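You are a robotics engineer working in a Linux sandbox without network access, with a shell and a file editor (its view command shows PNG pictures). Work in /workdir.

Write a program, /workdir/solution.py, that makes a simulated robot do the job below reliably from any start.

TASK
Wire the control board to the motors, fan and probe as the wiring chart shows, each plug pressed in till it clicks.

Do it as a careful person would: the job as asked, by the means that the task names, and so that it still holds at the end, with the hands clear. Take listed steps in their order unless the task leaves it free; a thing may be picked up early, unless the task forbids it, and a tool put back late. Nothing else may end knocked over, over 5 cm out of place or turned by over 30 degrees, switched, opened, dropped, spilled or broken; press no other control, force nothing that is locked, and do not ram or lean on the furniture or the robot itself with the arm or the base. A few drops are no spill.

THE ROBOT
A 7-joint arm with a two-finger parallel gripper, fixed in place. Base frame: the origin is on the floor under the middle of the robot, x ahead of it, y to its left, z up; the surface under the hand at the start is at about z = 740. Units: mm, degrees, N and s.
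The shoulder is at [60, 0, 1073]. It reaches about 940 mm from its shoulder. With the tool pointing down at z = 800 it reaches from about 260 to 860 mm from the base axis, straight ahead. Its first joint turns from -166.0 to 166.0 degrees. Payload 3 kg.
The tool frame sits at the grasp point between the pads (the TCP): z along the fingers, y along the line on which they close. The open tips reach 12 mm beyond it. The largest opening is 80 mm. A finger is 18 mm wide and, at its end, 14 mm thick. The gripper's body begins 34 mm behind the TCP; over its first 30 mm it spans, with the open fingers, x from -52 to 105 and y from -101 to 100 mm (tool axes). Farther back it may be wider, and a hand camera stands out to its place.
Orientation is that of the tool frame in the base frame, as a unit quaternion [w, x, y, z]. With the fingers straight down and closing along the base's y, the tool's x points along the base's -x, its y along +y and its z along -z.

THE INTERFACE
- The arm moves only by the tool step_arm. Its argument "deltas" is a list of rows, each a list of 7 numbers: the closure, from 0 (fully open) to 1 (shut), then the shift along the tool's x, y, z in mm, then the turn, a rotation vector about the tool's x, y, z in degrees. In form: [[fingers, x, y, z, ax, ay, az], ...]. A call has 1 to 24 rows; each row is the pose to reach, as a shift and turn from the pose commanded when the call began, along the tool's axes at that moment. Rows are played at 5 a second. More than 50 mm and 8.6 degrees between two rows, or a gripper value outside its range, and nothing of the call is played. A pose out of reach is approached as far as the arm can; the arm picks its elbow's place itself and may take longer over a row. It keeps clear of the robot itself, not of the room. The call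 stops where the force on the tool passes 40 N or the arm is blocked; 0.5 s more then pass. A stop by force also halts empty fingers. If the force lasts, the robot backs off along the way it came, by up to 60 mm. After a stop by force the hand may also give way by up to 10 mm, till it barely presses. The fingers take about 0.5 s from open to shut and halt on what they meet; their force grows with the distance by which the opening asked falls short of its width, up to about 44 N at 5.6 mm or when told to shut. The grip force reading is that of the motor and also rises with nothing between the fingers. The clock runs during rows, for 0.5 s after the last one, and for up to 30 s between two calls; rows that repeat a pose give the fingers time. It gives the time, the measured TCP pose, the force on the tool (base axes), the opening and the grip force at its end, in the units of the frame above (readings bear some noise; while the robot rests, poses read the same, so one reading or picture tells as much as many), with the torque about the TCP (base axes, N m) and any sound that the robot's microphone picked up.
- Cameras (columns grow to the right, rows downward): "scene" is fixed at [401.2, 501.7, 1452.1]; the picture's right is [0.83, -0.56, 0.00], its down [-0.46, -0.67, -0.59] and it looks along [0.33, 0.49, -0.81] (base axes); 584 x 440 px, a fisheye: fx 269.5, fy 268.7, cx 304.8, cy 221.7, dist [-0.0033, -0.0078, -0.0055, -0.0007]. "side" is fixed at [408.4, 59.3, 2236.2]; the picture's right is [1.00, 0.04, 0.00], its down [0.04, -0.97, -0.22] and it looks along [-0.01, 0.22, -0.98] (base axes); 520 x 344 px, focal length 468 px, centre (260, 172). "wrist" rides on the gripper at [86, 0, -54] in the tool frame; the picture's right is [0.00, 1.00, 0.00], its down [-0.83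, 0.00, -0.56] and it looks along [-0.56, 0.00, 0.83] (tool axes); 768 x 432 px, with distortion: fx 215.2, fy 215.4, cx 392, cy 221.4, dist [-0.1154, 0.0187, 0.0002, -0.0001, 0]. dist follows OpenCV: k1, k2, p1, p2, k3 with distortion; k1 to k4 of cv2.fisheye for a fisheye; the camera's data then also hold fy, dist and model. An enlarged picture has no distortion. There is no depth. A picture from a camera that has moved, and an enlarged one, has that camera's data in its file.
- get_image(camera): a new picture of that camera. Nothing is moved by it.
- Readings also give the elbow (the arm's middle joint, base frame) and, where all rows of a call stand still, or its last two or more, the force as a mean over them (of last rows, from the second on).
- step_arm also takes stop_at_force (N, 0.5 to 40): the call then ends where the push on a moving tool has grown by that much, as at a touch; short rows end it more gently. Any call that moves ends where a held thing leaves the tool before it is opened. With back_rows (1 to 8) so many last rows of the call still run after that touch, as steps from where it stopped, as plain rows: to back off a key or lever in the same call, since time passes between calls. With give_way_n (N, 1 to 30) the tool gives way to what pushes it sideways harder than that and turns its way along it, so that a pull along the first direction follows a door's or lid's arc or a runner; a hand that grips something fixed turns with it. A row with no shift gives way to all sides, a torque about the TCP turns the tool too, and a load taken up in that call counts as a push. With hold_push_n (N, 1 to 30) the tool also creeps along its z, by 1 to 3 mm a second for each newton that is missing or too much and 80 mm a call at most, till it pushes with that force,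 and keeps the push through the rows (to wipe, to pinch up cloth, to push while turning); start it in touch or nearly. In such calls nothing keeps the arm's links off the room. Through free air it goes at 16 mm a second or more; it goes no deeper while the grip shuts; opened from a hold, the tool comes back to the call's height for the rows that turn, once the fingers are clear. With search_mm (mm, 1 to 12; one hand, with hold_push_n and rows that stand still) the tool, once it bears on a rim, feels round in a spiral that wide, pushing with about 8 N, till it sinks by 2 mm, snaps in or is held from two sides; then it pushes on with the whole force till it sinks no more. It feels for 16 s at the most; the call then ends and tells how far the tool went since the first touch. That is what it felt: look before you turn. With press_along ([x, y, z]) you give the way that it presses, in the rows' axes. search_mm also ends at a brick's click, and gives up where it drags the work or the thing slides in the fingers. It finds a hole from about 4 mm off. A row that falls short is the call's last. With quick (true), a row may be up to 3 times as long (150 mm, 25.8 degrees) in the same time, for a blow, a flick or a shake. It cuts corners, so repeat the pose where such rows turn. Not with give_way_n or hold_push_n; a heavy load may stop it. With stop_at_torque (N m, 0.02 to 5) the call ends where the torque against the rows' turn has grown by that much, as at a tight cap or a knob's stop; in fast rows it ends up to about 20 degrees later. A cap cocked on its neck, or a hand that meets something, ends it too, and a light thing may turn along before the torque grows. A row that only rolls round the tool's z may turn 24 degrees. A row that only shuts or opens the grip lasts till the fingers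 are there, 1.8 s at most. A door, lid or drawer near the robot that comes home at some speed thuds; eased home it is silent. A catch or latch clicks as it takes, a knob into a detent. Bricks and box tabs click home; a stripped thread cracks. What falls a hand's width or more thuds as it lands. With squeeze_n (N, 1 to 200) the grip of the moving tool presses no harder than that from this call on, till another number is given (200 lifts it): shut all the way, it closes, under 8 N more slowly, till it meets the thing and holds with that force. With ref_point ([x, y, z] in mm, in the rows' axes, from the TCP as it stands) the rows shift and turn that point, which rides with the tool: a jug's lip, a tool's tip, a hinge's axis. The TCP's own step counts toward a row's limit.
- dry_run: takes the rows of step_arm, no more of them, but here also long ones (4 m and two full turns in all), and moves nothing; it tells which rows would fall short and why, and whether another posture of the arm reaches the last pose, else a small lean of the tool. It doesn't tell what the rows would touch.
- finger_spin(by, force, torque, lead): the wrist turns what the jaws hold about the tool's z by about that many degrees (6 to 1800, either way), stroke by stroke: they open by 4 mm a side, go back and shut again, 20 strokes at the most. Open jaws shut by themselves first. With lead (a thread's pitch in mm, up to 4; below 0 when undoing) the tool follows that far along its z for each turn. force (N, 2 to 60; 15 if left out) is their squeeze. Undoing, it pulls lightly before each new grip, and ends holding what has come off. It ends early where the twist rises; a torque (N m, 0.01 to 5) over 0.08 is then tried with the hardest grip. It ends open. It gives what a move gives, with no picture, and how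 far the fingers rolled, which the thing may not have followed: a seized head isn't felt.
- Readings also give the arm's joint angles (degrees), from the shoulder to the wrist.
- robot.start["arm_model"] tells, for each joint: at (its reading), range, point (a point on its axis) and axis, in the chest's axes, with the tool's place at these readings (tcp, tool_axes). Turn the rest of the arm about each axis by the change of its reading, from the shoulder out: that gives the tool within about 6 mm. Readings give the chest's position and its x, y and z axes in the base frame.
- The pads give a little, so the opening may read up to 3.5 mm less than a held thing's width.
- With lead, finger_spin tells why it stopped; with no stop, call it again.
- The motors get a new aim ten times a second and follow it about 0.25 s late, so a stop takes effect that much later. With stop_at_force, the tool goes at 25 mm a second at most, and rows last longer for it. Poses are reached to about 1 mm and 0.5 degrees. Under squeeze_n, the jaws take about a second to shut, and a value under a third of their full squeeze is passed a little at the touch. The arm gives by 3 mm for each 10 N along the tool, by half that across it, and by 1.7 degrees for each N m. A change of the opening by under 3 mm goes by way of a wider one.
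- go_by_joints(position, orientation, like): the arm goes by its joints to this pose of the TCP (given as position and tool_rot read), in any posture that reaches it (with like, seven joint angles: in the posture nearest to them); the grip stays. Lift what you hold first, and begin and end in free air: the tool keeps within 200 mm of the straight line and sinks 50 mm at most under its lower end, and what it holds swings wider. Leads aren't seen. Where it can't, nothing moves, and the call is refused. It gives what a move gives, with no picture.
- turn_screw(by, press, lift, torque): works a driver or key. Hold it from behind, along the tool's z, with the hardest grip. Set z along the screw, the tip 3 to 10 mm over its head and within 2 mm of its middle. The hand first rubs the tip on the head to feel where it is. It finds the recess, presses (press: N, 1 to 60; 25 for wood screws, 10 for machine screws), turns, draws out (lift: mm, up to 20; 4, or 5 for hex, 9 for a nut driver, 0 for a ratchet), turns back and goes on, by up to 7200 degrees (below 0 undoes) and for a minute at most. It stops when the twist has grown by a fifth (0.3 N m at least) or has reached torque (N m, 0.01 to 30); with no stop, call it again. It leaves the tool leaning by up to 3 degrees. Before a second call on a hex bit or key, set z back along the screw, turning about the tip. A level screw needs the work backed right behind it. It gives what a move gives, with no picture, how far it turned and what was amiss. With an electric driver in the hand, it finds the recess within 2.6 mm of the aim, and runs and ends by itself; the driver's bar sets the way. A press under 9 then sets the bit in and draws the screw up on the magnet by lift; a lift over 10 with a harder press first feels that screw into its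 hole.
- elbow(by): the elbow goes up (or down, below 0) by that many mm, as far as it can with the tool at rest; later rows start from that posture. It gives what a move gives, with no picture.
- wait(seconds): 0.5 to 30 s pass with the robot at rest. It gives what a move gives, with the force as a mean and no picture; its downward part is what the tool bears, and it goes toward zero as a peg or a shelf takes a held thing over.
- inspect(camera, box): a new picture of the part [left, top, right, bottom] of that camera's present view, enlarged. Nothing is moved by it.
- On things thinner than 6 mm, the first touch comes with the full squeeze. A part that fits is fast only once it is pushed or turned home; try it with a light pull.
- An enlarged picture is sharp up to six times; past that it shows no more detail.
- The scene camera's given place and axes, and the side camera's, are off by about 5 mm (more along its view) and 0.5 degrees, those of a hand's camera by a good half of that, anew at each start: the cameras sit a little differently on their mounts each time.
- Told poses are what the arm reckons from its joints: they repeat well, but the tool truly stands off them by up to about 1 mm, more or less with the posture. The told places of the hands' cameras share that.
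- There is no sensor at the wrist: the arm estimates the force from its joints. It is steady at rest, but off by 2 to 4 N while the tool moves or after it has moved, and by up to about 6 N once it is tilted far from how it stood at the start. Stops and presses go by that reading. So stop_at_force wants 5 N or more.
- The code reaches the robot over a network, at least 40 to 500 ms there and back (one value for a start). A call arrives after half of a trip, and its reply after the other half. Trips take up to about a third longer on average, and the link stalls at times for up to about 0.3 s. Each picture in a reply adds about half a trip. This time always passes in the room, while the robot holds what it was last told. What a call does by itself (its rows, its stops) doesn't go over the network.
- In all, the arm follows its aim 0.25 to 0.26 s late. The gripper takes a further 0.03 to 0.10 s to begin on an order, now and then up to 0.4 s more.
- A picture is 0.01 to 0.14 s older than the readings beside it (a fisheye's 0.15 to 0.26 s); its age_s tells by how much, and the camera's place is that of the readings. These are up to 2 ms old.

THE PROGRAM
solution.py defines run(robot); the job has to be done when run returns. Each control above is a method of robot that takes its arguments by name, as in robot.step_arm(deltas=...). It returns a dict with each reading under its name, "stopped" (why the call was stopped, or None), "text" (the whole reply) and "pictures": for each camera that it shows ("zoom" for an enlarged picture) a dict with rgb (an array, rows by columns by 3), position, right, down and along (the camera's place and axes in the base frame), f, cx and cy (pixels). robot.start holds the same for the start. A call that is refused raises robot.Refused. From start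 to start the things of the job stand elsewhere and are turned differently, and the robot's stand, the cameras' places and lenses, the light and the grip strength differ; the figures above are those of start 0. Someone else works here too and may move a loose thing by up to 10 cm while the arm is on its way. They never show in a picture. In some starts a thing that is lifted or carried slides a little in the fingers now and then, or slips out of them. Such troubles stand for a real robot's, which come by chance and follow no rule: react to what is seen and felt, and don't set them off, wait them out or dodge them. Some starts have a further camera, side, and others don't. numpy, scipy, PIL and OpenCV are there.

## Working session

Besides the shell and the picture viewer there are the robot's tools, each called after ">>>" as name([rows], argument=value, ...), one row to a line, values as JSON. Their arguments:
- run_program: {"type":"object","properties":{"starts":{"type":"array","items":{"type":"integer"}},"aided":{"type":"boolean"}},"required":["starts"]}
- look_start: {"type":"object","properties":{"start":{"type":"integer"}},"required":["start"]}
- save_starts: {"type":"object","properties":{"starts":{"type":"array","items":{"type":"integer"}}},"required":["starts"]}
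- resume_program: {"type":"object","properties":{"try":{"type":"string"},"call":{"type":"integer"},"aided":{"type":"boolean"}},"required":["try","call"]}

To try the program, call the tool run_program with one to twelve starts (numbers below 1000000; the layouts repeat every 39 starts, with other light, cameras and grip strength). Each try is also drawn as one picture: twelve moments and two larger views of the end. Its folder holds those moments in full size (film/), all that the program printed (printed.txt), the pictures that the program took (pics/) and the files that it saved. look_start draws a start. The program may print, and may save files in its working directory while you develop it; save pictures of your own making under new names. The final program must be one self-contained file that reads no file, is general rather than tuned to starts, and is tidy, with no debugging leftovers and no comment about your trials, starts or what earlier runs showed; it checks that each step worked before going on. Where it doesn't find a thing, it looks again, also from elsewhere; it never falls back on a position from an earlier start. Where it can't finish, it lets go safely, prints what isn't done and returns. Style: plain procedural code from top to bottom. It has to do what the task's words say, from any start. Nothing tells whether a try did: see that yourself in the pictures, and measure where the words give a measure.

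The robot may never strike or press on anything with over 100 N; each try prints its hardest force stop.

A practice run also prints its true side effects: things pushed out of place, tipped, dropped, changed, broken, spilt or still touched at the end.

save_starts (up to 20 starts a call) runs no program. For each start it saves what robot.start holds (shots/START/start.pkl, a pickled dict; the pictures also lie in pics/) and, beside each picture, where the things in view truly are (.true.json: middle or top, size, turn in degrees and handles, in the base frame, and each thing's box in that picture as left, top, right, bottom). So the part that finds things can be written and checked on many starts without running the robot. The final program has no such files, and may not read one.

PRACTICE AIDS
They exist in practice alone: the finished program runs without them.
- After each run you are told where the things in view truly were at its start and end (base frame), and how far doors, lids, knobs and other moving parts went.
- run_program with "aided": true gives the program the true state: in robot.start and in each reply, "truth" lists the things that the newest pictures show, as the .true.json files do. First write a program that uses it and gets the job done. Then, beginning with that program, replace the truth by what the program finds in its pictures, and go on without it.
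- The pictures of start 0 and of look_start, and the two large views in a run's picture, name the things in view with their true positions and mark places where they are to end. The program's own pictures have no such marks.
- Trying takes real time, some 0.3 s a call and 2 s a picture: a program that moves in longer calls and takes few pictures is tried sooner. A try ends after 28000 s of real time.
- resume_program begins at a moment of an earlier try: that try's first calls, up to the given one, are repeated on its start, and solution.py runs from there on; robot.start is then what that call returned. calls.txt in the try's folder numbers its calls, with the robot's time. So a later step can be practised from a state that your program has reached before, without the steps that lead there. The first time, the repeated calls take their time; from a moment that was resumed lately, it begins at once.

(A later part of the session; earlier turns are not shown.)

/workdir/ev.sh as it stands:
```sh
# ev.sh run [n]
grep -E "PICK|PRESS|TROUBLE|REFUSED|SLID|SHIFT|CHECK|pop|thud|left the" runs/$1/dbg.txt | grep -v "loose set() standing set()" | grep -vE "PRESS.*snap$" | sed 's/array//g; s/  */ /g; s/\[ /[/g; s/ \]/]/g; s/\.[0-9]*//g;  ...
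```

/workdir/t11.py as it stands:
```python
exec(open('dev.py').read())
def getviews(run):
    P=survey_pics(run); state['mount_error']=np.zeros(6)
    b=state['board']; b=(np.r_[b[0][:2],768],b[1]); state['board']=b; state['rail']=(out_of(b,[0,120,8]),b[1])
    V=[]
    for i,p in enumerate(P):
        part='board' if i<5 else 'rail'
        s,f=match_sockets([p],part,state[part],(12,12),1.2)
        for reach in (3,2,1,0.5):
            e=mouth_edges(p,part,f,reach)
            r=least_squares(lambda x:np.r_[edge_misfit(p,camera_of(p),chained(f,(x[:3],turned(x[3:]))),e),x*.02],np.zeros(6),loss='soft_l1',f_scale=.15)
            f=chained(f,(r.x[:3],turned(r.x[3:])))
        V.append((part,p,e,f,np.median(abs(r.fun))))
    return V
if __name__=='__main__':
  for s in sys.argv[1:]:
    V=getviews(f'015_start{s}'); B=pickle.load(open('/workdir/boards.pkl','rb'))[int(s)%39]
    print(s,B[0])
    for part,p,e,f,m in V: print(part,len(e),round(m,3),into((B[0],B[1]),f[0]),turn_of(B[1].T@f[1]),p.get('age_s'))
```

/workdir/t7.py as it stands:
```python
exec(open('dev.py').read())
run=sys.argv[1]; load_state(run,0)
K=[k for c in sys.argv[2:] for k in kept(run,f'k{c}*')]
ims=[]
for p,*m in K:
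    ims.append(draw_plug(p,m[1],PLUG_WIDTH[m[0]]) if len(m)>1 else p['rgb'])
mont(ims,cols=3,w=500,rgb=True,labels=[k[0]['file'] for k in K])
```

```bash
cd /workdir && cat t12.py; echo ------; cat t18.py; echo -----; python t19.py; cat runs/015_start40/printed.txt | head -40; sh ev.sh 015_start40 60 130
```

```text
import re
exec(open('t11.py').read().split("if __name__")[0])
def qlog(run):
    Q={}
    for l in open(f'runs/{run}/dbg.txt'):
        m=re.match(r'\[(\d+) [\d.]+\]    \. .* w [\d.]+ \[([-\d ]+)\]',l)
        if m: Q[int(m[1])]=np.array(m[2].split(),float)
    return Q
def data(run):
    V=getviews(run); Q=qlog(run)
    calls=[int(l.split()[0]) for l in open(f'runs/{run}/calls.txt') if l.split()[-1]=='inspect'][:7]
    return [(part,p,e,Q[c-1]) for (part,p,e,f,m),c in zip(V,calls)]
def cam(p,q,x,dq):
    a=arm_poses(np.array([q,q+dq])); d=chained((a[0][1],a[1][1]),inverse((a[0][0],a[1][0])))
    return chained(d,camera_of(p,x))
if __name__=='__main__':
  for s in sys.argv[1:]:
    D=data(f'015_start{s}'); b=state['board']; yaw=round(bearing(b[1][:,0])/45)*45; R=turned(UP*yaw); o=R@(np.round(b[0]@R/10)*10); o[2]=768
    T={'board':(o,R),'rail':(o+R@[0,120,8],R)}
    for w in (1e3,1.0):
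        f=lambda x:np.concatenate([edge_misfit(p,cam(p,q,x[:6],x[6:]),T[part],e) for part,p,e,q in D]+[x[:3]*.02,x[3:6]*.3,x[6:]*w])
        r=least_squares(f,np.zeros(13),loss='soft_l1',f_scale=.3)
        print(s,o@R,'cost',r.cost.round(1),np.median(abs(r.fun)).round(2),r.x)
------
import re
exec(open('dev.py').read())
rows=[]
for s in (40,74,65,83,107,114,53,50):
    run=f'015_start{s}'; load_state(run,0); q=None; ref=0
    kinds={int(l.split()[0]):l.split()[-1] for l in open(f'runs/{run}/calls.txt') if l[0].isdigit()}
    for l in open(f'runs/{run}/dbg.txt'):
        m=re.match(r'\[(\d+) [\d.]+\]    \. .* w [\d.]+ \[([-\d ]+)\]',l); r=re.match(r'\[(\d+) .*REFUSED \[(.*)\]',l)
        if not(m or r): continue
        n=int((m or r)[1]); q2=np.array((m or r)[2].split(),float)
        if r: ref+=1
        if q is not None and (r or kinds.get(n-ref)=='go_by_joints'):
            S=np.linspace(0,1,21); tcp,ax,pl,_=arm_poses(q+S[:,None]*(q2-q)); d=tcp-(tcp[0]+S[:,None]*(tcp[-1]-tcp[0]))
            rows.append((bool(r),s,n,length(tcp[-1]-tcp[0]),length(d).max(),tcp[:,2].min()-min(tcp[0,2],tcp[-1,2]),np.abs(q2-q).max(),abs(q2[6]-q[6]),q[6],q2[6]))
        if m: q=q2
R=np.array(rows); print(R[R[:,0]==1].round().astype(int)); A=R[R[:,0]==0]; print(len(A),A.max(0),A.min(0)); print(A[np.argsort(-A[:,7])[:12]].round().astype(int))
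-----
40 3.45 [-2.8 -1.4  2.2  0.1  0.4 -0.2  0.6  0.2  1.1  0.  -1.7  0.4  1.1  0.2] | old [-0.6  0.4  1.9] [-3.2  0.2  1.4]
74 1.07 [ 0.  -0.4 -3.9 -0.  -0.1  0.3 -0.8  1.5  0.9  0.3 -0.8  1.9  0.4  0.3] | old [-0.2  1.1  0.6] [-0.1  1.1  0.3]
65 0.73 [-1.4 -0.7 -2.2 -0.   0.1  0.1  0.1  2.1  1.5 -0.1  0.7  2.2  1.4  0.1] | old [0.7 1.3 0.9] [0.6 1.6 0.6]
83 0.47 [ 0.5  4.3 -0.  -0.1 -0.   0.  -0.3  1.9  0.7 -0.1 -0.2  2.4  0.8 -0.1] | old [ 0.3  0.9 -0.2] [ 0.3  1.7 -0.5]
107 0.62 [ 0.1 -0.2 -3.9  0.1  0.2 -0.1  0.7 -0.3  0.6 -0.1  1.2  0.3  0.5  0. ] | old [0.4 1.  0.1] [ 0.6  1.8 -0.1]
114 0.33 [ 1.7 -1.3  1.  -0.1 -0.  -0.   0.6  1.5  0.9  0.1  0.4  1.9  0.4  0. ] | old [-0.6  0.8  0.7] [-0.7  1.1  0.3]
     board 144 0.22 [-0.54  4.29  1.26] 0.07
     board 119 0.24 [ 2.13  1.33 -1.23] 0.03
     board 144 0.1 [-0.17  3.1   2.73] 0.1
     board 144 0.16 [-4.48  1.59 -0.69] 0.11
     board 120 0.05 [-3.62 -2.25  1.07] 0.07
     rail 95 0.2 [-0.33  3.49  2.56] 0.09
     rail 96 0.17 [-0.1   3.97  2.52] 0.03
53 0.59 [ 1.1 -3.1 -0.4  0.1 -0.1  0.1 -1.3  0.7  0.1  0.  -1.1  1.3 -0.1 -0. ] | old [0.1 0.2 0.4] [-0.1  0.7 -0.1]
     board 90 0.31 [ 3.31 -0.87 -2.93] -0.02
     board 65 0.22 [-2.59 -1.   -0.6 ] 0.71
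     board 89 0.08 [ 2.92 -0.51 -1.98] -0.07
     board 87 0.23 [5.71 3.55 0.49] 0.05
     board 90 0.08 [ 0.75  5.87 -1.08] 0.34
     rail 94 0.18 [ 3.32 -0.01 -3.17] 0.24
     rail 94 0.17 [ 3.22 -0.07 -2.25] 0.19
50 2.32 [ 0.7  3.7 -1.3 -0.2  0.3  0.2  1.3  1.9  1.   0.1  1.5  1.5  1.4  0.3] | old [-0.   1.6  0.1] [-0.1  1.4  0.7]
Trying again: the plug does not lie as the map showed
Trying again: the plug did not click
Trying again: the plug did not click
Trying again: the plug sits badly between the fingers
Trying again: the plug does not lie as the map showed
Trying again: the plug does not lie as the map showed
Trying again: a place is out of reach
Trying again: a place is out of reach
Trying again: a place is out of reach
Trying again: something is in the fingers' way
Trying again: the plug is not squarely between the fingers
Trying again: the plug does not lie as the map showed
Trying again: the plug does not lie as the map showed
Trying again: the cable was missed
Trying again: the plug is not squarely between the fingers
Traceback (most recent call last):
  File "solution.py", line 1181, in run
    wire(robot)
    ~~~~^^^^^^^
  File "solution.py", line 1168, in wire
    connect(robot, name, part, table, standing)
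    ~~~~~~~^^^^^^^^^^^^^^^^^^^^^^^^^^^^^^^^^^^^
  File "solution.py", line 1141, in connect
    clicked = plug_in(robot, name, part, table)
  File "solution.py", line 1001, in plug_in
    carry_to_rail(robot, name, table)
    ~~~~~~~~~~~~~^^^^^^^^^^^^^^^^^^^^
  File "solution.py", line 951, in carry_to_rail
    follow(robot, course, [before])
    ~~~~~~^^^^^^^^^^^^^^^^^^^^^^^^^
  File "solution.py", line 303, in follow
    note(robot.go_by_joints(position=pose[0].tolist(), orientation=orientation.tolist(), like=posture.tolist()))
         ~~~~~~~~~~~~~~~~~~^^^^^^^^^^^^^^^^^^^^^^^^^^^^^^^^^^^^^^^^^^^^^^^^^^^^^^^^^^^^^^^^^^^^^^^^^^^^^^^^^^^^
  File "solution.py", line 364, in f
    if s.n>LIMIT[0]: raise RuntimeError('call limit')
                     ^^^^^^^^^^^^^^^^^^^^^^^^^^^^^^^^
[18 27] PICK FEED rail [[148 1] 82 [423 -29] -96] [[1 25 25] [2 15 25] [3 35  25] [5 45  25] [0 25  25] [1 15  25] [3 35  25] [5 4
[20 33] TROUBLE the plug does not lie as the map showed
[33 47] PICK FEED rail [[147 1] 83 [422 -29] -96] [[1 25 25] [2 15 25] [3 35  25] [5 45  25] [0 25  25] [1 15  25] [3 35  25] [5 4
[59 91] PICK FEED board [[213 -63] -106] [[5 45  25] [6 48  25]]
[85 134] PICK Z rail [[-158 -141] -109 [-413 -71] 78 [222 146] 179] [[0 25  25] [1 15  25] [3 35  25] [5 45  25] [1 25  25] [3 15 
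[111 182] PICK Z board [[306 -38] -98 [222 146] 177] [[5 45  25] [6 48  25]]
[130 221] PRESS Z board [-6 -0 5] 
[132 223] SLID
[134 239] PRESS Z board [-3 -2 0] 
[142 254] TROUBLE the plug did not click
[159 276] PICK Z board [[292 -36] -100 [222 143] 177 [226 168] -10] [[5 45  25] [6 48  25]]
[177 316] PRESS Z board [-5 0 5] 
[181 336] PRESS Z board [-11 5 -3] 
[189 352] TROUBLE the plug did not click
[203 370] CHECK loose {'FEED' 'board'} standing {'FEED' 'board'}
[206 373] PICK FEED board [] []
[214 387] TROUBLE the plug sits badly between the fingers
[228 407] CHECK loose set standing {'FEED' 'board'}
[231 410] PICK FEED board [] []
[240 421] SHIFT FEED [40 56 33] -173 13
[246 433]  [40 56 83] F [-0 -0 -2] w 2 [43 38 1 103 -1 40 -8] EXTRA {'heard': 'pop'}
[261 459] CHECK loose {'FEED' 'rail'} standing {'FEED' 'board'}
[264 462] PICK Z board [[270 -0] -81 [225 166] -9] []
[273 473] SHIFT Z [212 7 36] -138 13
[289 501] PICK Z board [[258 6] -176 [223 145] -179 [226 164] -14 [277 38] -41] [[5 45  25] [5 48  25] [6 51  25]]
[293 509] TROUBLE the plug does not lie as the map showed
[303 522] CHECK loose set standing {'FEED' 'board'}
[306 524] PICK Z board [[257 6] -177 [222 144] 179 [276 37] -40 [225 165] -12] [[5 45  25] [5 48  25] [6 51  25]]
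[310 533] TROUBLE the plug does not lie as the map showed
[320 544] CHECK loose set standing {'FEED' 'board'}
[323 547] PICK Z board [[257 6] -176 [222 144] 179 [276 37] -40] [[5 45  25] [5 48  25] [6 51  25]]
[332 562] SHIFT Z [231 24 43] -64 13
[348 592] PICK Z board [[221 -16] 139 [222 146] 179 [255 -0] -74] [[10 45  19]]
[348 592] TROUBLE a place is out of reach
[358 606] CHECK loose set standing {'FEED' 'board'}
[361 608] PICK Z board [[222 -16] 140 [224  144] 179 [255 -0] -73] [[8 45  22]]
[361 608] TROUBLE a place is out of reach
[371 622] CHECK loose set standing {'FEED' 'board'}
[374 625] PICK Z board [[221 -16] 140 [222 146] 179 [255  -0] -74] [[10 45  19]]
[383 637] SHIFT Z [218 3 29] -73 23
[399 666] PICK Z board [[223 -21] 152 [223 146] 178] []
[408 678] SHIFT Z [243 -4 33] -100 13
[424 706] PICK Z board [[204 -33] 140 [222 143] 177 [225 167] -9] [[6 51  25]]
[424 706] TROUBLE a place is out of reach
[434 720] CHECK loose set standing {'FEED' 'board'}
[437 722] PICK FEED rail [[41 93] 22] [[9 25  25] [5 35  25]]
[444 734] TROUBLE something is in the fingers' way
[458 761] CHECK loose set standing {'FEED' 'board'}
[461 763] PICK FEED rail [[47 95] 19] [[3 25  25] [5 35  25]]
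[469 779] TROUBLE the plug is not squarely between the fingers
[483 799] CHECK loose set standing {'FEED' 'board'}
[486 801] PICK FEED rail [[47 94] 18] [[3 25  25] [5 35  25]]
[495 816] SHIFT FEED [61 43 42] -177 23
[502 830]  [60 20 399] F [-0 0 -1] w 2 [41 4 1 105 -3 60 -4] EXTRA {'heard': 'pop'}
[522 861] PICK FEED rail [[326 90] 43 [413 10] 94 [443 -10] -138] [[1 25  25] [2 15  25] [3 35  25] [5 45  25]]
[526 868] TROUBLE the plug does not lie as the map showed
[539 884] PICK FEED rail [[327 90] 43 [413 10] 94 [444  -9] -136] [[1 25  25] [2 15  25] [3 35  25] [5 45  25]]
[543 891] TROUBLE the plug does not lie as the map showed
[556 906] PICK FEED rail [[326 90] 42 [412 10] 94 [443 -9] -137] [[1 25  25] [2 15  25] [3 35  25] [5 45  25]]
[565 924] SHIFT FEED [399 57 26] -80 13
```

View /workdir/runs/015_start83/film.png

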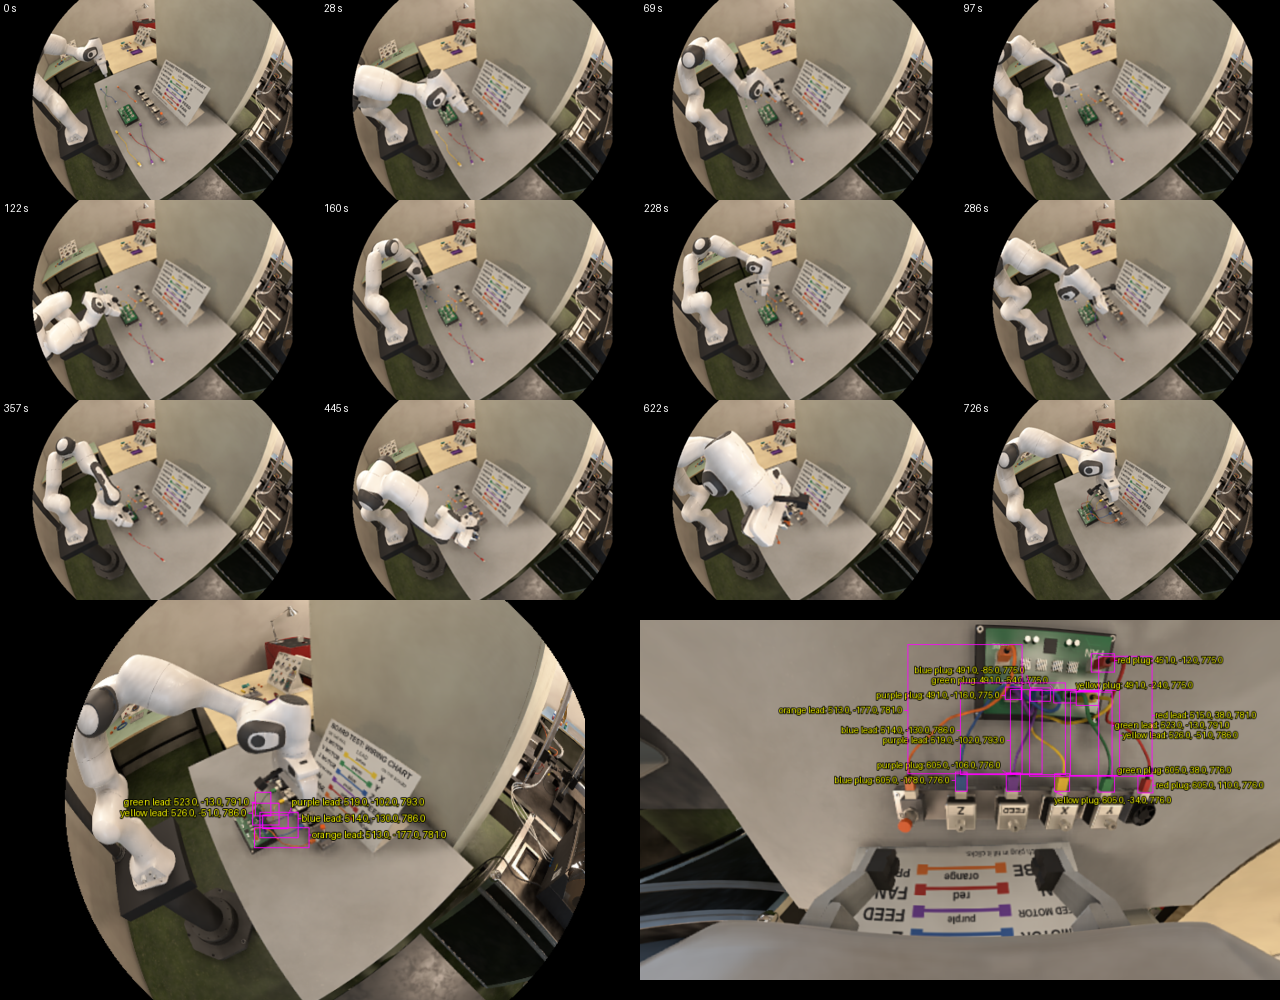

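```bash
cd /workdir && cat mont.py; grep -h -B4 "PRESS.*board" runs/015_start40/dbg.txt | grep -E "hold|PRESS" | head -12; for s in 83 50 114 53 74 107 65; do echo $s; grep -h "PRESS" runs/015_start$s/dbg.txt | sed 's/  */ /g' | awk '{$1="";$2="";$3="";printf "%s;",$0}' | sed 's/snap//g; s/  */ /g'; echo; done; python t7.py 015_start40 076 128 132 175 179 077 | tail -3
```

```text
import cv2,numpy as np
def mont(ims,name='/workdir/v/a.png',cols=3,w=512,h=None,rgb=True,labels=None):
    h=h or int(w*ims[0].shape[0]/ims[0].shape[1]); o=[]
    for k,i in enumerate(ims):
        if i.ndim==2: i=np.dstack([i]*3)
        s=min(w/i.shape[1],h/i.shape[0]); j=cv2.resize(i,(int(i.shape[1]*s),int(i.shape[0]*s)),interpolation=cv2.INTER_AREA if s<1 else cv2.INTER_CUBIC)
        c=np.zeros((h,w,3),np.uint8); c[:j.shape[0],:j.shape[1]]=j[...,::-1] if rgb else j
        cv2.putText(c,str(labels[k] if labels else k),(3,15),0,.5,(0,255,255),1); o.append(c)
    while len(o)%cols: o.append(o[0]*0)
    cv2.imwrite(name,np.vstack([np.hstack(o[i:i+cols]) for i in range(0,len(o),cols)]))
[75 116.5] hold 0.09 [-1.1 -1.3  0.3] [-0.   4.3  0.4]
[77 124.0] PRESS FEED board [ 2.5 -3.1  0.2] snap
[128 208.5] hold 0.07 [ 1.1 -1.3  0.5] [-0.   3.3  0.1]
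[130 221.9] PRESS Z board [-6.6 -0.1  5.4] 
[132 223.0] hold 0.08 [ 1.2 -1.3  0.3] [-0.   3.2  0.1]
[134 239.2] PRESS Z board [-3.9 -2.2  0.6] 
[175 303.3] hold 0.08 [ 0.1 -1.2 -1.8] [-0.   3.4  0.2]
[177 316.8] PRESS Z board [-5.5  0.7  5.6] 
[179 317.9] hold 0.11 [-0.  -1.3 -2.3] [-0.   3.4  0.2]
[181 336.3] PRESS Z board [-11.9   5.2  -3.3] 
83
 X rail [0.8 0.2 0.6] ; X board [-1.8 -0.3 0.3] ; Y rail [0.6 0.1 0.3] ; Y board [-0. 0.1 0.1] ; FEED rail [0.5 0.1 0.4] ; FEED board [ 0.1 -0.2 0. ] ; Z rail [1. 0.4 0. ] ; Z board [-0.5 0.1 -0.1] ; FAN rail [ 0.5 -0.2 0.2] ; FAN board [-1.1 0.3 -1. ] ; PROBE rail [ 0.5 -0.2 0.4] ; PROBE board [0.3 0.1 0.2] ;
50
 FEED rail [ 1.3 -0.1 0.4] ; FEED board [-0.3 -0. 1.1] ; Z rail [-0.6 0.2 -0.2] ; Z board [ 0.1 -0.4 1.2] ; X rail [ 1. 0.3 -0. ] ; X board [-0.7 0.2 -0.5] ; Y rail [1. 0.5 0.1] ; Y board [-0.5 -0.3 0.4] ; PROBE rail [ 0.4 -0.1 -0.9] ; PROBE board [-1.2 0. 1.7] ; FAN rail [1.6 0.3 0.1] ; FAN board [0.2 0.3 1.5] ;
114
 FEED rail [ 1.3 -0.1 0.5] ; FEED board [0.9 0.2 0.9] ; Z rail [ 0.7 -0.1 0.6] ; Z board [0.4 0.4 0.3] ; X rail [ 1.4 -0.2 -0. ] ; X board [-0. 0.1 0. ] ; Y rail [ 1.4 -0. 1.2] ; Y board [-0.9 0.1 -1.2] ; FAN rail [ 1.3 -0.2 0.1] ; FAN board [ 0.2 0.2 -0.6] ; PROBE rail [ 0.8 -0.2 0.6] ; PROBE board [ 0.8 -0.1 0.2] ;
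53
 FEED rail [ 0.8 -0.1 0.3] ; FEED board [ 0.5 -0.4 0.8] ; Z rail [ 1.5 -0.5 0.4] ; Z board [ 0.5 -1. 0.6] ; X rail [ 0.9 -0. 0.4] ; X board [ 0.6 -0.4 0.5] ; Y rail [ 0.5 -0.1 0.6] ; Y board [ 0.5 -0.3 0.7] ; PROBE rail [1.1 0.4 0.7] ; PROBE board [1. 0.5 1.3] ; FAN rail [1. 0.2 0.1] ; FAN board [ 0.3 -0.7 0.4] ;
74
 X rail [0.5 0.3 0.9] ; X board [ 0.5 -0.1 0.9] ; Y rail [ 1. -0.1 0.7] ; Y board [ 0.4 -0.4 0.8] ; FEED rail [0.8 0.2 0.5] ; FEED board [0.6 0.3 1. ] ; Z rail [ 1. -0. 0.1] ; Z board [-1.6 -0.2 -1.7] ; FAN rail [1.3 0. 1.2] ; FAN board [0.6 0.1 1.1] ; PROBE rail [ 0.5 -0.2 0.4] ; PROBE board [ 1.2 -0. -0.2] ;
107
 FEED rail [ 1.3 -0.2 0.8] ; FEED board [ 0.2 -0.5 0.3] ; Z rail [ 0.4 -0.2 0.4] ; Z board [0.2 0. 0. ] ; Y rail [0.6 0.3 0.4] ; Y board [-6.9 -1.2 -2.7]; Y board [ 0. -0.2 0.6] ; FAN rail [0.6 0.2 0.5] ; FAN board [ 0.8 -0.3 0.7] ; PROBE rail [0.6 0.2 0.5] ;
65
 FEED rail [ 1.4 -0.4 0. ] ; FEED board [ 0.5 -0.6 0.1] ; X rail [1. 0.1 0.1] ; X board [0.9 0.1 0.7] ; Z rail [-0.9 -0.2 -5.3] ; Z board [ 0.3 -0.7 0.2] ; Y rail [ 1.2 -0.1 0.6] ; Y board [1. 0.1 0.6] ; PROBE rail [ 1.6 -0. 0.1] ; FAN rail [ 1.2 -0.1 0.4] ; FAN board [1.3 0.1 0.8] ;
```

View /workdir/v/a.png

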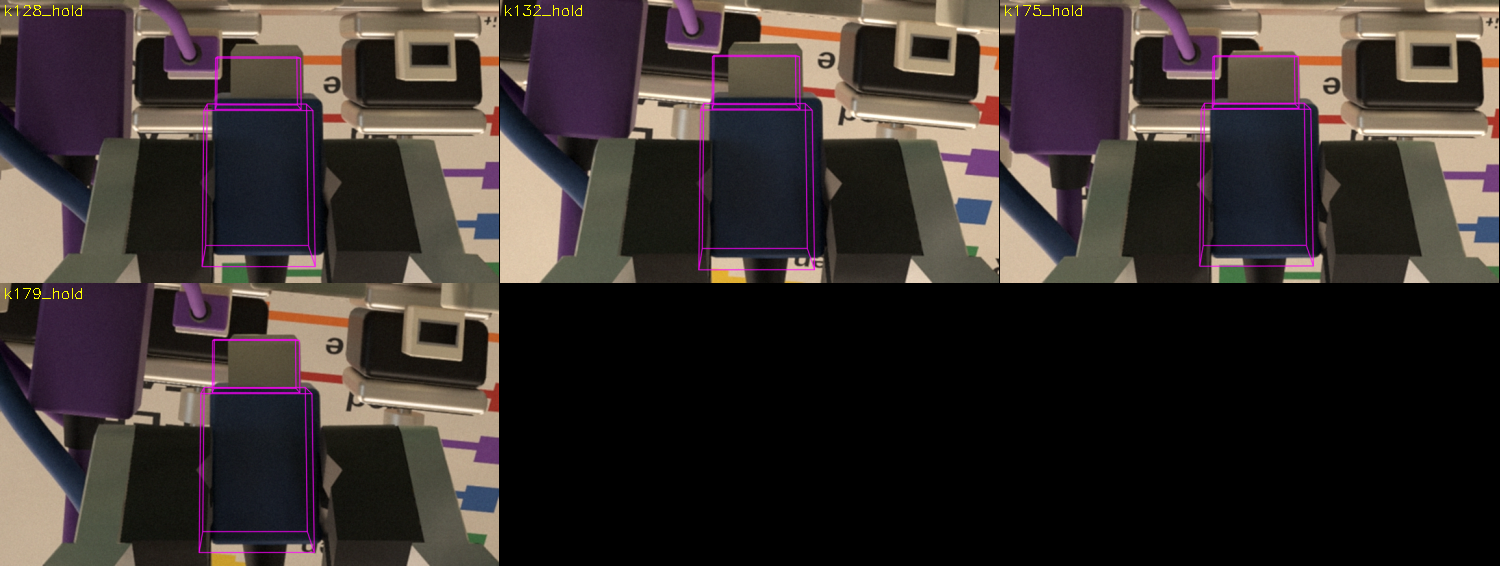

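```bash
cd /workdir && sh ev.sh 015_start107 50 110; echo; sh ev.sh 015_start65 40 110; cat e6.py
```

```text
[22 31] PICK FEED rail [[359 16] -42 [145 -143] 120] [[0 25  25] [1 15  25] [3 35  25] [5 45  25] [0 25  25] [
[48 81] PICK FEED board [[222 -0] -79] [[4 45  25] [5 48  25]]
[74 122] PICK Z rail [[-398 -2] 77 [-136 -66] -105] [[2 25  25] [7 15  25] [3 35  25] [5 45  25] [0 25  25] [1
[100 167] PICK Z board [[310 12] -74] [[5 45 25] [5 48  25]]
[126 208] PICK X rail [[203 -69] 84 [475 -100] -95] [[0 25  25] [1 15  25] [3 35  25] [5 45  25] [0 25  25] [1
[137 225] REFUSED [76 37 -1 55 -25 90 -85]
[138 230] TROUBLE the arm was stopped on its way
[141 232]  [29 -8 403] F [1 -0 -1] w 20 [119 84 -113 108 85 83 119] EXTRA {'heard': 'thud thud'}
[156 260] PICK X rail [[117 -108] -112 [-26 86] -14] [[2 25  25] [2 15  25]]
[163 271] TROUBLE the plug is not squarely between the fingers
[180 292] PICK X rail [[-26 86] -15 [118 -108] -113] [[2 25  25] [2 15  25]]
[187 303] TROUBLE the plug is not squarely between the fingers
[204 324] PICK X rail [[-26 86] -15 [117 -109] -113] [[2 25  25] [2 15  25]]
[213 334] SHIFT X [90 -97 23] -140 23
[232 368] PICK X rail [[405 -57] -116 [141 -32] 51] [[0 25  25] [1 15  25] [3 35  25] [4 45  25] [0 25  25] [2
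[239 381] TROUBLE the plug is not squarely between the fingers
[256 401] PICK X rail [[141  -32] 52 [404 -57] -118] [[0 25  25] [2 15  25] [3 35  25] [4 45  25] [0 25  25] [
[263 414] TROUBLE the plug is not squarely between the fingers
[280 435] PICK X rail [[404 -58] -118 [140 -32] 51] [[0 25  25] [1 15  25] [3 35  25] [4 45  25] [0 25  25] [2
[289 450] SHIFT X [170 -52 11] 71 13
[308 487] PICK X rail [[148 -23] 62 [410 -65] -125] [[0 25  25] [1 15  25] [3 35  25] [4 45  25] [0 25  25] [1
[315 500] TROUBLE the plug is not squarely between the fingers
[332 523] PICK X rail [[148 -23] 61 [410 -66] -124] [[0 25  25] [1 15  25] [3 35  25] [4 45  25] [0 25  25] [1
[339 536] TROUBLE the plug is not squarely between the fingers
[356 560] PICK X rail [[149 -22] 61 [411  -66] -124] [[0 25  25] [1 15  25] [3 35  25] [4 45  25] [0 25  25] [
[365 576] SHIFT X [174 -35 11] 63 13
[384 614] PICK X rail [[155 -34] 32 [409 -63] -110] [[1 25  25] [2 15  25] [3 35  25] [4 45  25] [0 25  25] [1
[391 626] TROUBLE the plug is not squarely between the fingers
[408 647] PICK X rail [[155 -34] 32 [409 -63] -109] [[1 25  25] [2 15  25] [3 35  25] [4 45  25] [0 25  25] [1
[415 660] TROUBLE the plug is not squarely between the fingers
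[432 685] PICK Y rail [[-469 -35] 84 [-201 -70] -98] [[3 25  25] [10 15 25] [3 35  25] [5 45  25] [0 25  25] [
[458 725] PICK Y board [[-264 -66] 106] [[5 45 25] [5 48  25]]
[476 757] PRESS Y board [-6 -1 -2] 
[488 773] PICK FAN rail [[170 31] 104 [431 109] -72] [[1 25  21] [3 15  21] [3 35  21] [5 45  21]]
[514 816] PICK FAN board [[-341 -62] 96] [[5 45  21] [6 48  21]]
[540 856] PICK PROBE rail [[-314 88] 84 [-45  72] -89] [[2 25 23] [8 15  23] [4 35  23]]
[551 873] REFUSED [20 35 -2 65 1 55 -179]
[552 877] TROUBLE the arm was stopped on its way
[555 879]  [175 53 406] F [0 1 -0] w 18 [97 72 -104 95 90 82 119] EXTRA {'heard': 'thud thud'}
[569 906] PICK PROBE rail [[189 -56] -169] []
[578 915] SHIFT X [362 -53 22] -95 13
[597 955] PICK PROBE rail [[233 -37] -139] [[1 25 23] [1 15  23] [3 35  23] [5 45  23]]

[17 25] PICK FEED rail [[149 47] 89 [420 52] -87] [[1 25 25] [2 15 25] [3 35  25] [5 45  25]]
[43 72] PICK FEED board [[200 -75] -111] [[4 45  25] [5 48  25]]
[69 113] PICK X rail [[39 -158] 99 [308 -126] -84] [[1 25  25] [2 15  25] [7 35  25] [1 25 25] [1 15  25] [3 3
[95 157] PICK X board [[-211 -43] 95] [[5 45  25] [6 48  25]]
[121 198] PICK Z rail [[-322 -98] 81 [-58 -141] -97] [[1 25  25] [2 15  25] [3 35  25] [5 45  25] [1 25  25] [
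[139 231] SLID
[148 251] PICK Z board [[264 -64] -103] [[5 45  25] [5 48  25]]
[174 294] PICK Y rail [[-180 -46] -46 [-419 -164] 104] [[1 25 25] [1 15  25] [3 35  25] [5 45  25] [1 25 25] [
[200 335] PICK Y board [[-268 -68] 107] [[5 45  25] [6 48  25]]
[226 377] PICK PROBE rail [[-435 38] 99 [-170 92] -75] [[1 25  23] [2 15  23] [3 35  23] [5 45  23]]
[238 396] REFUSED [4 12 6 99 -2 44 -178]
[239 401] TROUBLE the arm was stopped on its way
[242 403]  [240 -15 407] F [-2 -0 -0] w 18 [-90 -77 68 110 91 87 118] EXTRA {'heard': 'thud thud'}
[256 430] PICK PROBE rail [[226 -109] -126 [209 89] -57] [[1 25  23] [2 15  23] [3 35  23] [5 45 23]]
[282 476] PICK PROBE board [[347 -83] -125] [[5 45  23] [6 48 23]]
[288 487] TROUBLE something is in the fingers' way
[305 507] PICK PROBE board [[345 -83] -125] [[5 45  23] [6 48 23]]
[311 519] TROUBLE something is in the fingers' way
[328 538] PICK PROBE board [[345 -83] -126] [[5 45  23] [6 48 23]]
[337 550] SHIFT PROBE [317 -62 11] -124 13
[353 578] PICK PROBE board [[349 -72] -118] [[5 45  23] [6 48 23]]
[359 590] TROUBLE something is in the fingers' way
[376 608] PICK PROBE board [[349 -73] -119] [[5 45  23] [6 48 23]]
[382 618] TROUBLE something is in the fingers' way
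[399 639] PICK PROBE board [[348 -73] -120] [[5 45  23] [6 48 23]]
[408 650] SHIFT PROBE [321 -57 11] -119 13
[424 678] PICK PROBE board [[348 -71] -117] [[5 45  23] [6 48 23]]
[430 690] TROUBLE something is in the fingers' way
[447 710] PICK PROBE board [[347 -72] -118] [[5 45  23] [6 48 23]]
[453 721] TROUBLE something is in the fingers' way
[470 742] PICK PROBE board [[347 -73] -119] [[5 45  23] [6 48 23]]
[479 753] SHIFT PROBE [320 -58 11] -118 13
[495 780] PICK PROBE board [[347 -72] -117] [[5 45  23] [6 48 23]]
[501 791] TROUBLE something is in the fingers' way
[518 810] PICK FAN rail [[143 10] 87 [415 4] -91] [[1 25  21] [2 15  21] [3 35  21] [5 45  21] [0 25  21] [1 1
[539 846]  [-180 107 63] F [-0 -0 -0] w 13 [48 46 8 100 -36 14 -139] STOP stopped in row 3: the held thing lef
[544 853] PICK FAN board [[-352 -64] 103] [[5 45  21] [6 48  21]]
def run(robot):
    begin(robot); survey(robot)
    t=overview(robot); out=[]
    for name in NAMES:
        for p in rough_plugs(t,name):
            h=bearing(p[1][:,0])+180; ax=tool_axes(h,-30)
            poses=[(p[0]+UP*120+ax[:,1]*90*np.sign(ax[:,1]@(state['chest']-p[0])),ax),(p[0]+UP*70,ax)]
            plan=plan_postures(poses,joint_angles())
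            DBG(name,into(state['board'],p[0]),h-ahead(),plan and plan[-1])
            if not plan: continue
            pics=[]
            for q,a in zip(poses,plan):
                swing(robot,q,a); pics.append(photo(robot,around(p[0],45)))
            out.append((name,p,pics))
    pickle.dump((state,out,t),open('out.pkl','wb'))
```

```bash
cd /workdir && for r in 016 017 018; do echo == $r; sed -n '/^import base64,zlib/,$p' runs/${r}_start107/solution.py | cut -c1-200 | head -40; grep -v "   \. " runs/${r}_start107/dbg.txt | grep -v plan | cut -c1-120 | head -12; done
```

```text
== 016
import base64,zlib
def test(robot):
    state['closure']=1
    course=laying_course('X',64,400)
    pose=course[0]; o=np.roll(Rotation.from_matrix(pose[1]).as_quat(),1)
    print(pose[0],tool_pose()[0],length(turn_of(tool_pose()[1].T@pose[1])))
    try: robot.go_by_joints(position=pose[0].tolist(),orientation=o.tolist(),like=[76,37,-1,55,-25,90,-85])
    except robot.Refused as e: print(e)

def run(robot):
    robot=DBGRobot(robot); CALLS[0]=123
    state.update(misses=dict.fromkeys(NAMES,0)); state.update(pickle.loads(zlib.decompress(base64.b64decode(b'eJzt1XuwnOMdAOBzTcSlRYO4tIwxJIfIIZ00CLuksZETh9IYURF7ztmc3WRzzpndPc0FFTQ3/cQlnyGqRFGT0Sl1m7
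    state['reply']=robot.wait(seconds=0.5)
    test(robot); print(len(state["plugged"]), "plugged")
== 017
import base64,zlib
def test(robot):
    state['closure']=1
    course=laying_course('X',64,400)
    home,q0=tool_pose(),joint_angles()
    def go(pose,like):
        o=np.roll(Rotation.from_matrix(pose[1]).as_quat(),1)
        try:
            note(robot.go_by_joints(position=pose[0].tolist(),orientation=o.tolist(),**({} if like is None else dict(like=list(map(float,like)))))); return np.round(joint_angles()).astype(int)
        except robot.Refused as e: return 'refused'
    Q=postures(course[0])[0]
    for q in Q[:10]:
        r=go(course[0],q); print(np.round(q).astype(int),r)
        if not isinstance(r,str): print('  back',go(home,q0))
    q1=np.array([76,37,-1,55,-25,90,-85.])
    for s in (.25,.5,.75,.9,1):
        q=q0+(q1-q0)*s; a=arm_poses(q[None]); print(s,go((a[0][0],a[1][0]),q))
    print(robot.get_image(camera='scene')['pictures']['scene']['position'])

def run(robot):
    robot=DBGRobot(robot); CALLS[0]=123
    state.update(misses=dict.fromkeys(NAMES,0)); state.update(pickle.loads(zlib.decompress(base64.b64decode(b'eJzt1X2Q3OMdAPB7TcRLiwbx0jLGkByRI500CLuksZGLozRGVCSbu83tJpu7m9295gUVNJdEf+IlP0NUiaImo1Pqbe
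    state['reply']=robot.wait(seconds=0.5)
    test(robot); print(len(state["plugged"]), "plugged")
== 018
import base64,zlib
def look2(robot,name,rough):
    plug,sights=rough,[]
    for height,aside,back in ((110,85,10),(55,0,0)):
        pose=grasp_pose((plug[0],turned(UP*bearing(plug[1][:,0]))),25)
        sideways = pose[1][:, 1] * np.sign(pose[1][:, 1] @ (state["board"][0] * 0.8 - pose[0]))
        follow(robot,[shifted(pose,UP*height+sideways*aside)])
        sights.append(plug_sight(photo(robot, around(plug[0], 50)), name, plug[0]))
        misfit,p=plug_pose(sights,15); plug=(p[0],rough[1])
    return misfit,p
def roll_of(p): return np.degrees(np.arctan2(p[1][2,1],p[1][2,2]))
def test(robot):
    name='X'
    for phi in (25,50,90,-90,None):
        table=overview(robot,0); rough=max(rough_plugs(table,name),key=lambda p:into(state['board'],p[0])[0])
        m,plug=look2(robot,name,rough); roll=roll_of(plug)
        print(round(m,2),into(state['board'],plug[0]).round(),'pitch',np.degrees(np.arcsin(plug[1][2,0])).round(),'roll',roll.round(),'next',phi)
        if phi is None: break
        tilt=np.clip((roll+45)%90-45,-15,15)
        flat=plug[0],turned(UP*bearing(plug[1][:,0]))
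        def tool(t): return chained(chained(flat,(np.zeros(3),turned([t,0,0]))),(np.array([0,0,8.]),tool_axes(180,0)))
        pose=tool(tilt); pose=at_level(pose,max(pose[0][2],state['table']+13+abs(tilt)*.45))
        follow(robot,[shifted(pose,UP*50)],[pose])
        print('  tilt',tilt,'width',close_on(robot,pose,27))
        goal=shifted(tool(tilt-phi),UP*8)
        while hand_room(goal,fixtures())<4: goal=shifted(goal,UP*3)
        print('  z',goal[0][2]-state['table'])
        glide(robot,[at_level(pose,goal[0][2]),goal],15)
        DBGPIC(robot,'rolled')
        set_fingers(robot,50)
        glide(robot,[shifted(goal,-goal[1][:,2]*35),shifted(goal,-goal[1][:,2]*35+UP*30),at_level(pose,goal[0][2]+70)],20)
        set_fingers(robot,80)

def run(robot):
    robot=DBGRobot(robot); CALLS[0]=229
    state.update(misses=dict.fromkeys(NAMES,0)); state.update(pickle.loads(zlib.decompress(base64.b64decode(b'eJzt1XuQVXUdAPC77C6IkZqholmZOYgbyKJFZta5uuJFVlfTMDUJ7+69cC9e9u7cezcXkgIbFnBOinGcxDRt8jFk08
    state['reply']=robot.wait(seconds=0.5)
    test(robot); print(len(state["plugged"]), "plugged")
[237 376.1] fit 0.46 0.21 [399.3 406.9 751.5] [-27.2   2.3]
[254 396.6] fit 0.48 0.09 [398.2 409.2 750.1] [-26.   -2.1]
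[271 419.5] fit 0.45 0.19 [398.8 414.2 748.7] [-23.2  -0.2]
[288 446.0] fit 0.62 0.06 [390.8 430.9 752.6] [-32.9 -48.1]
[305 476.8] fit 0.51 0.13 [478.1 552.7 750.4] [-31.5  -2.5]grep: runs/016_start107/dbg.txt: No such file or directory
```

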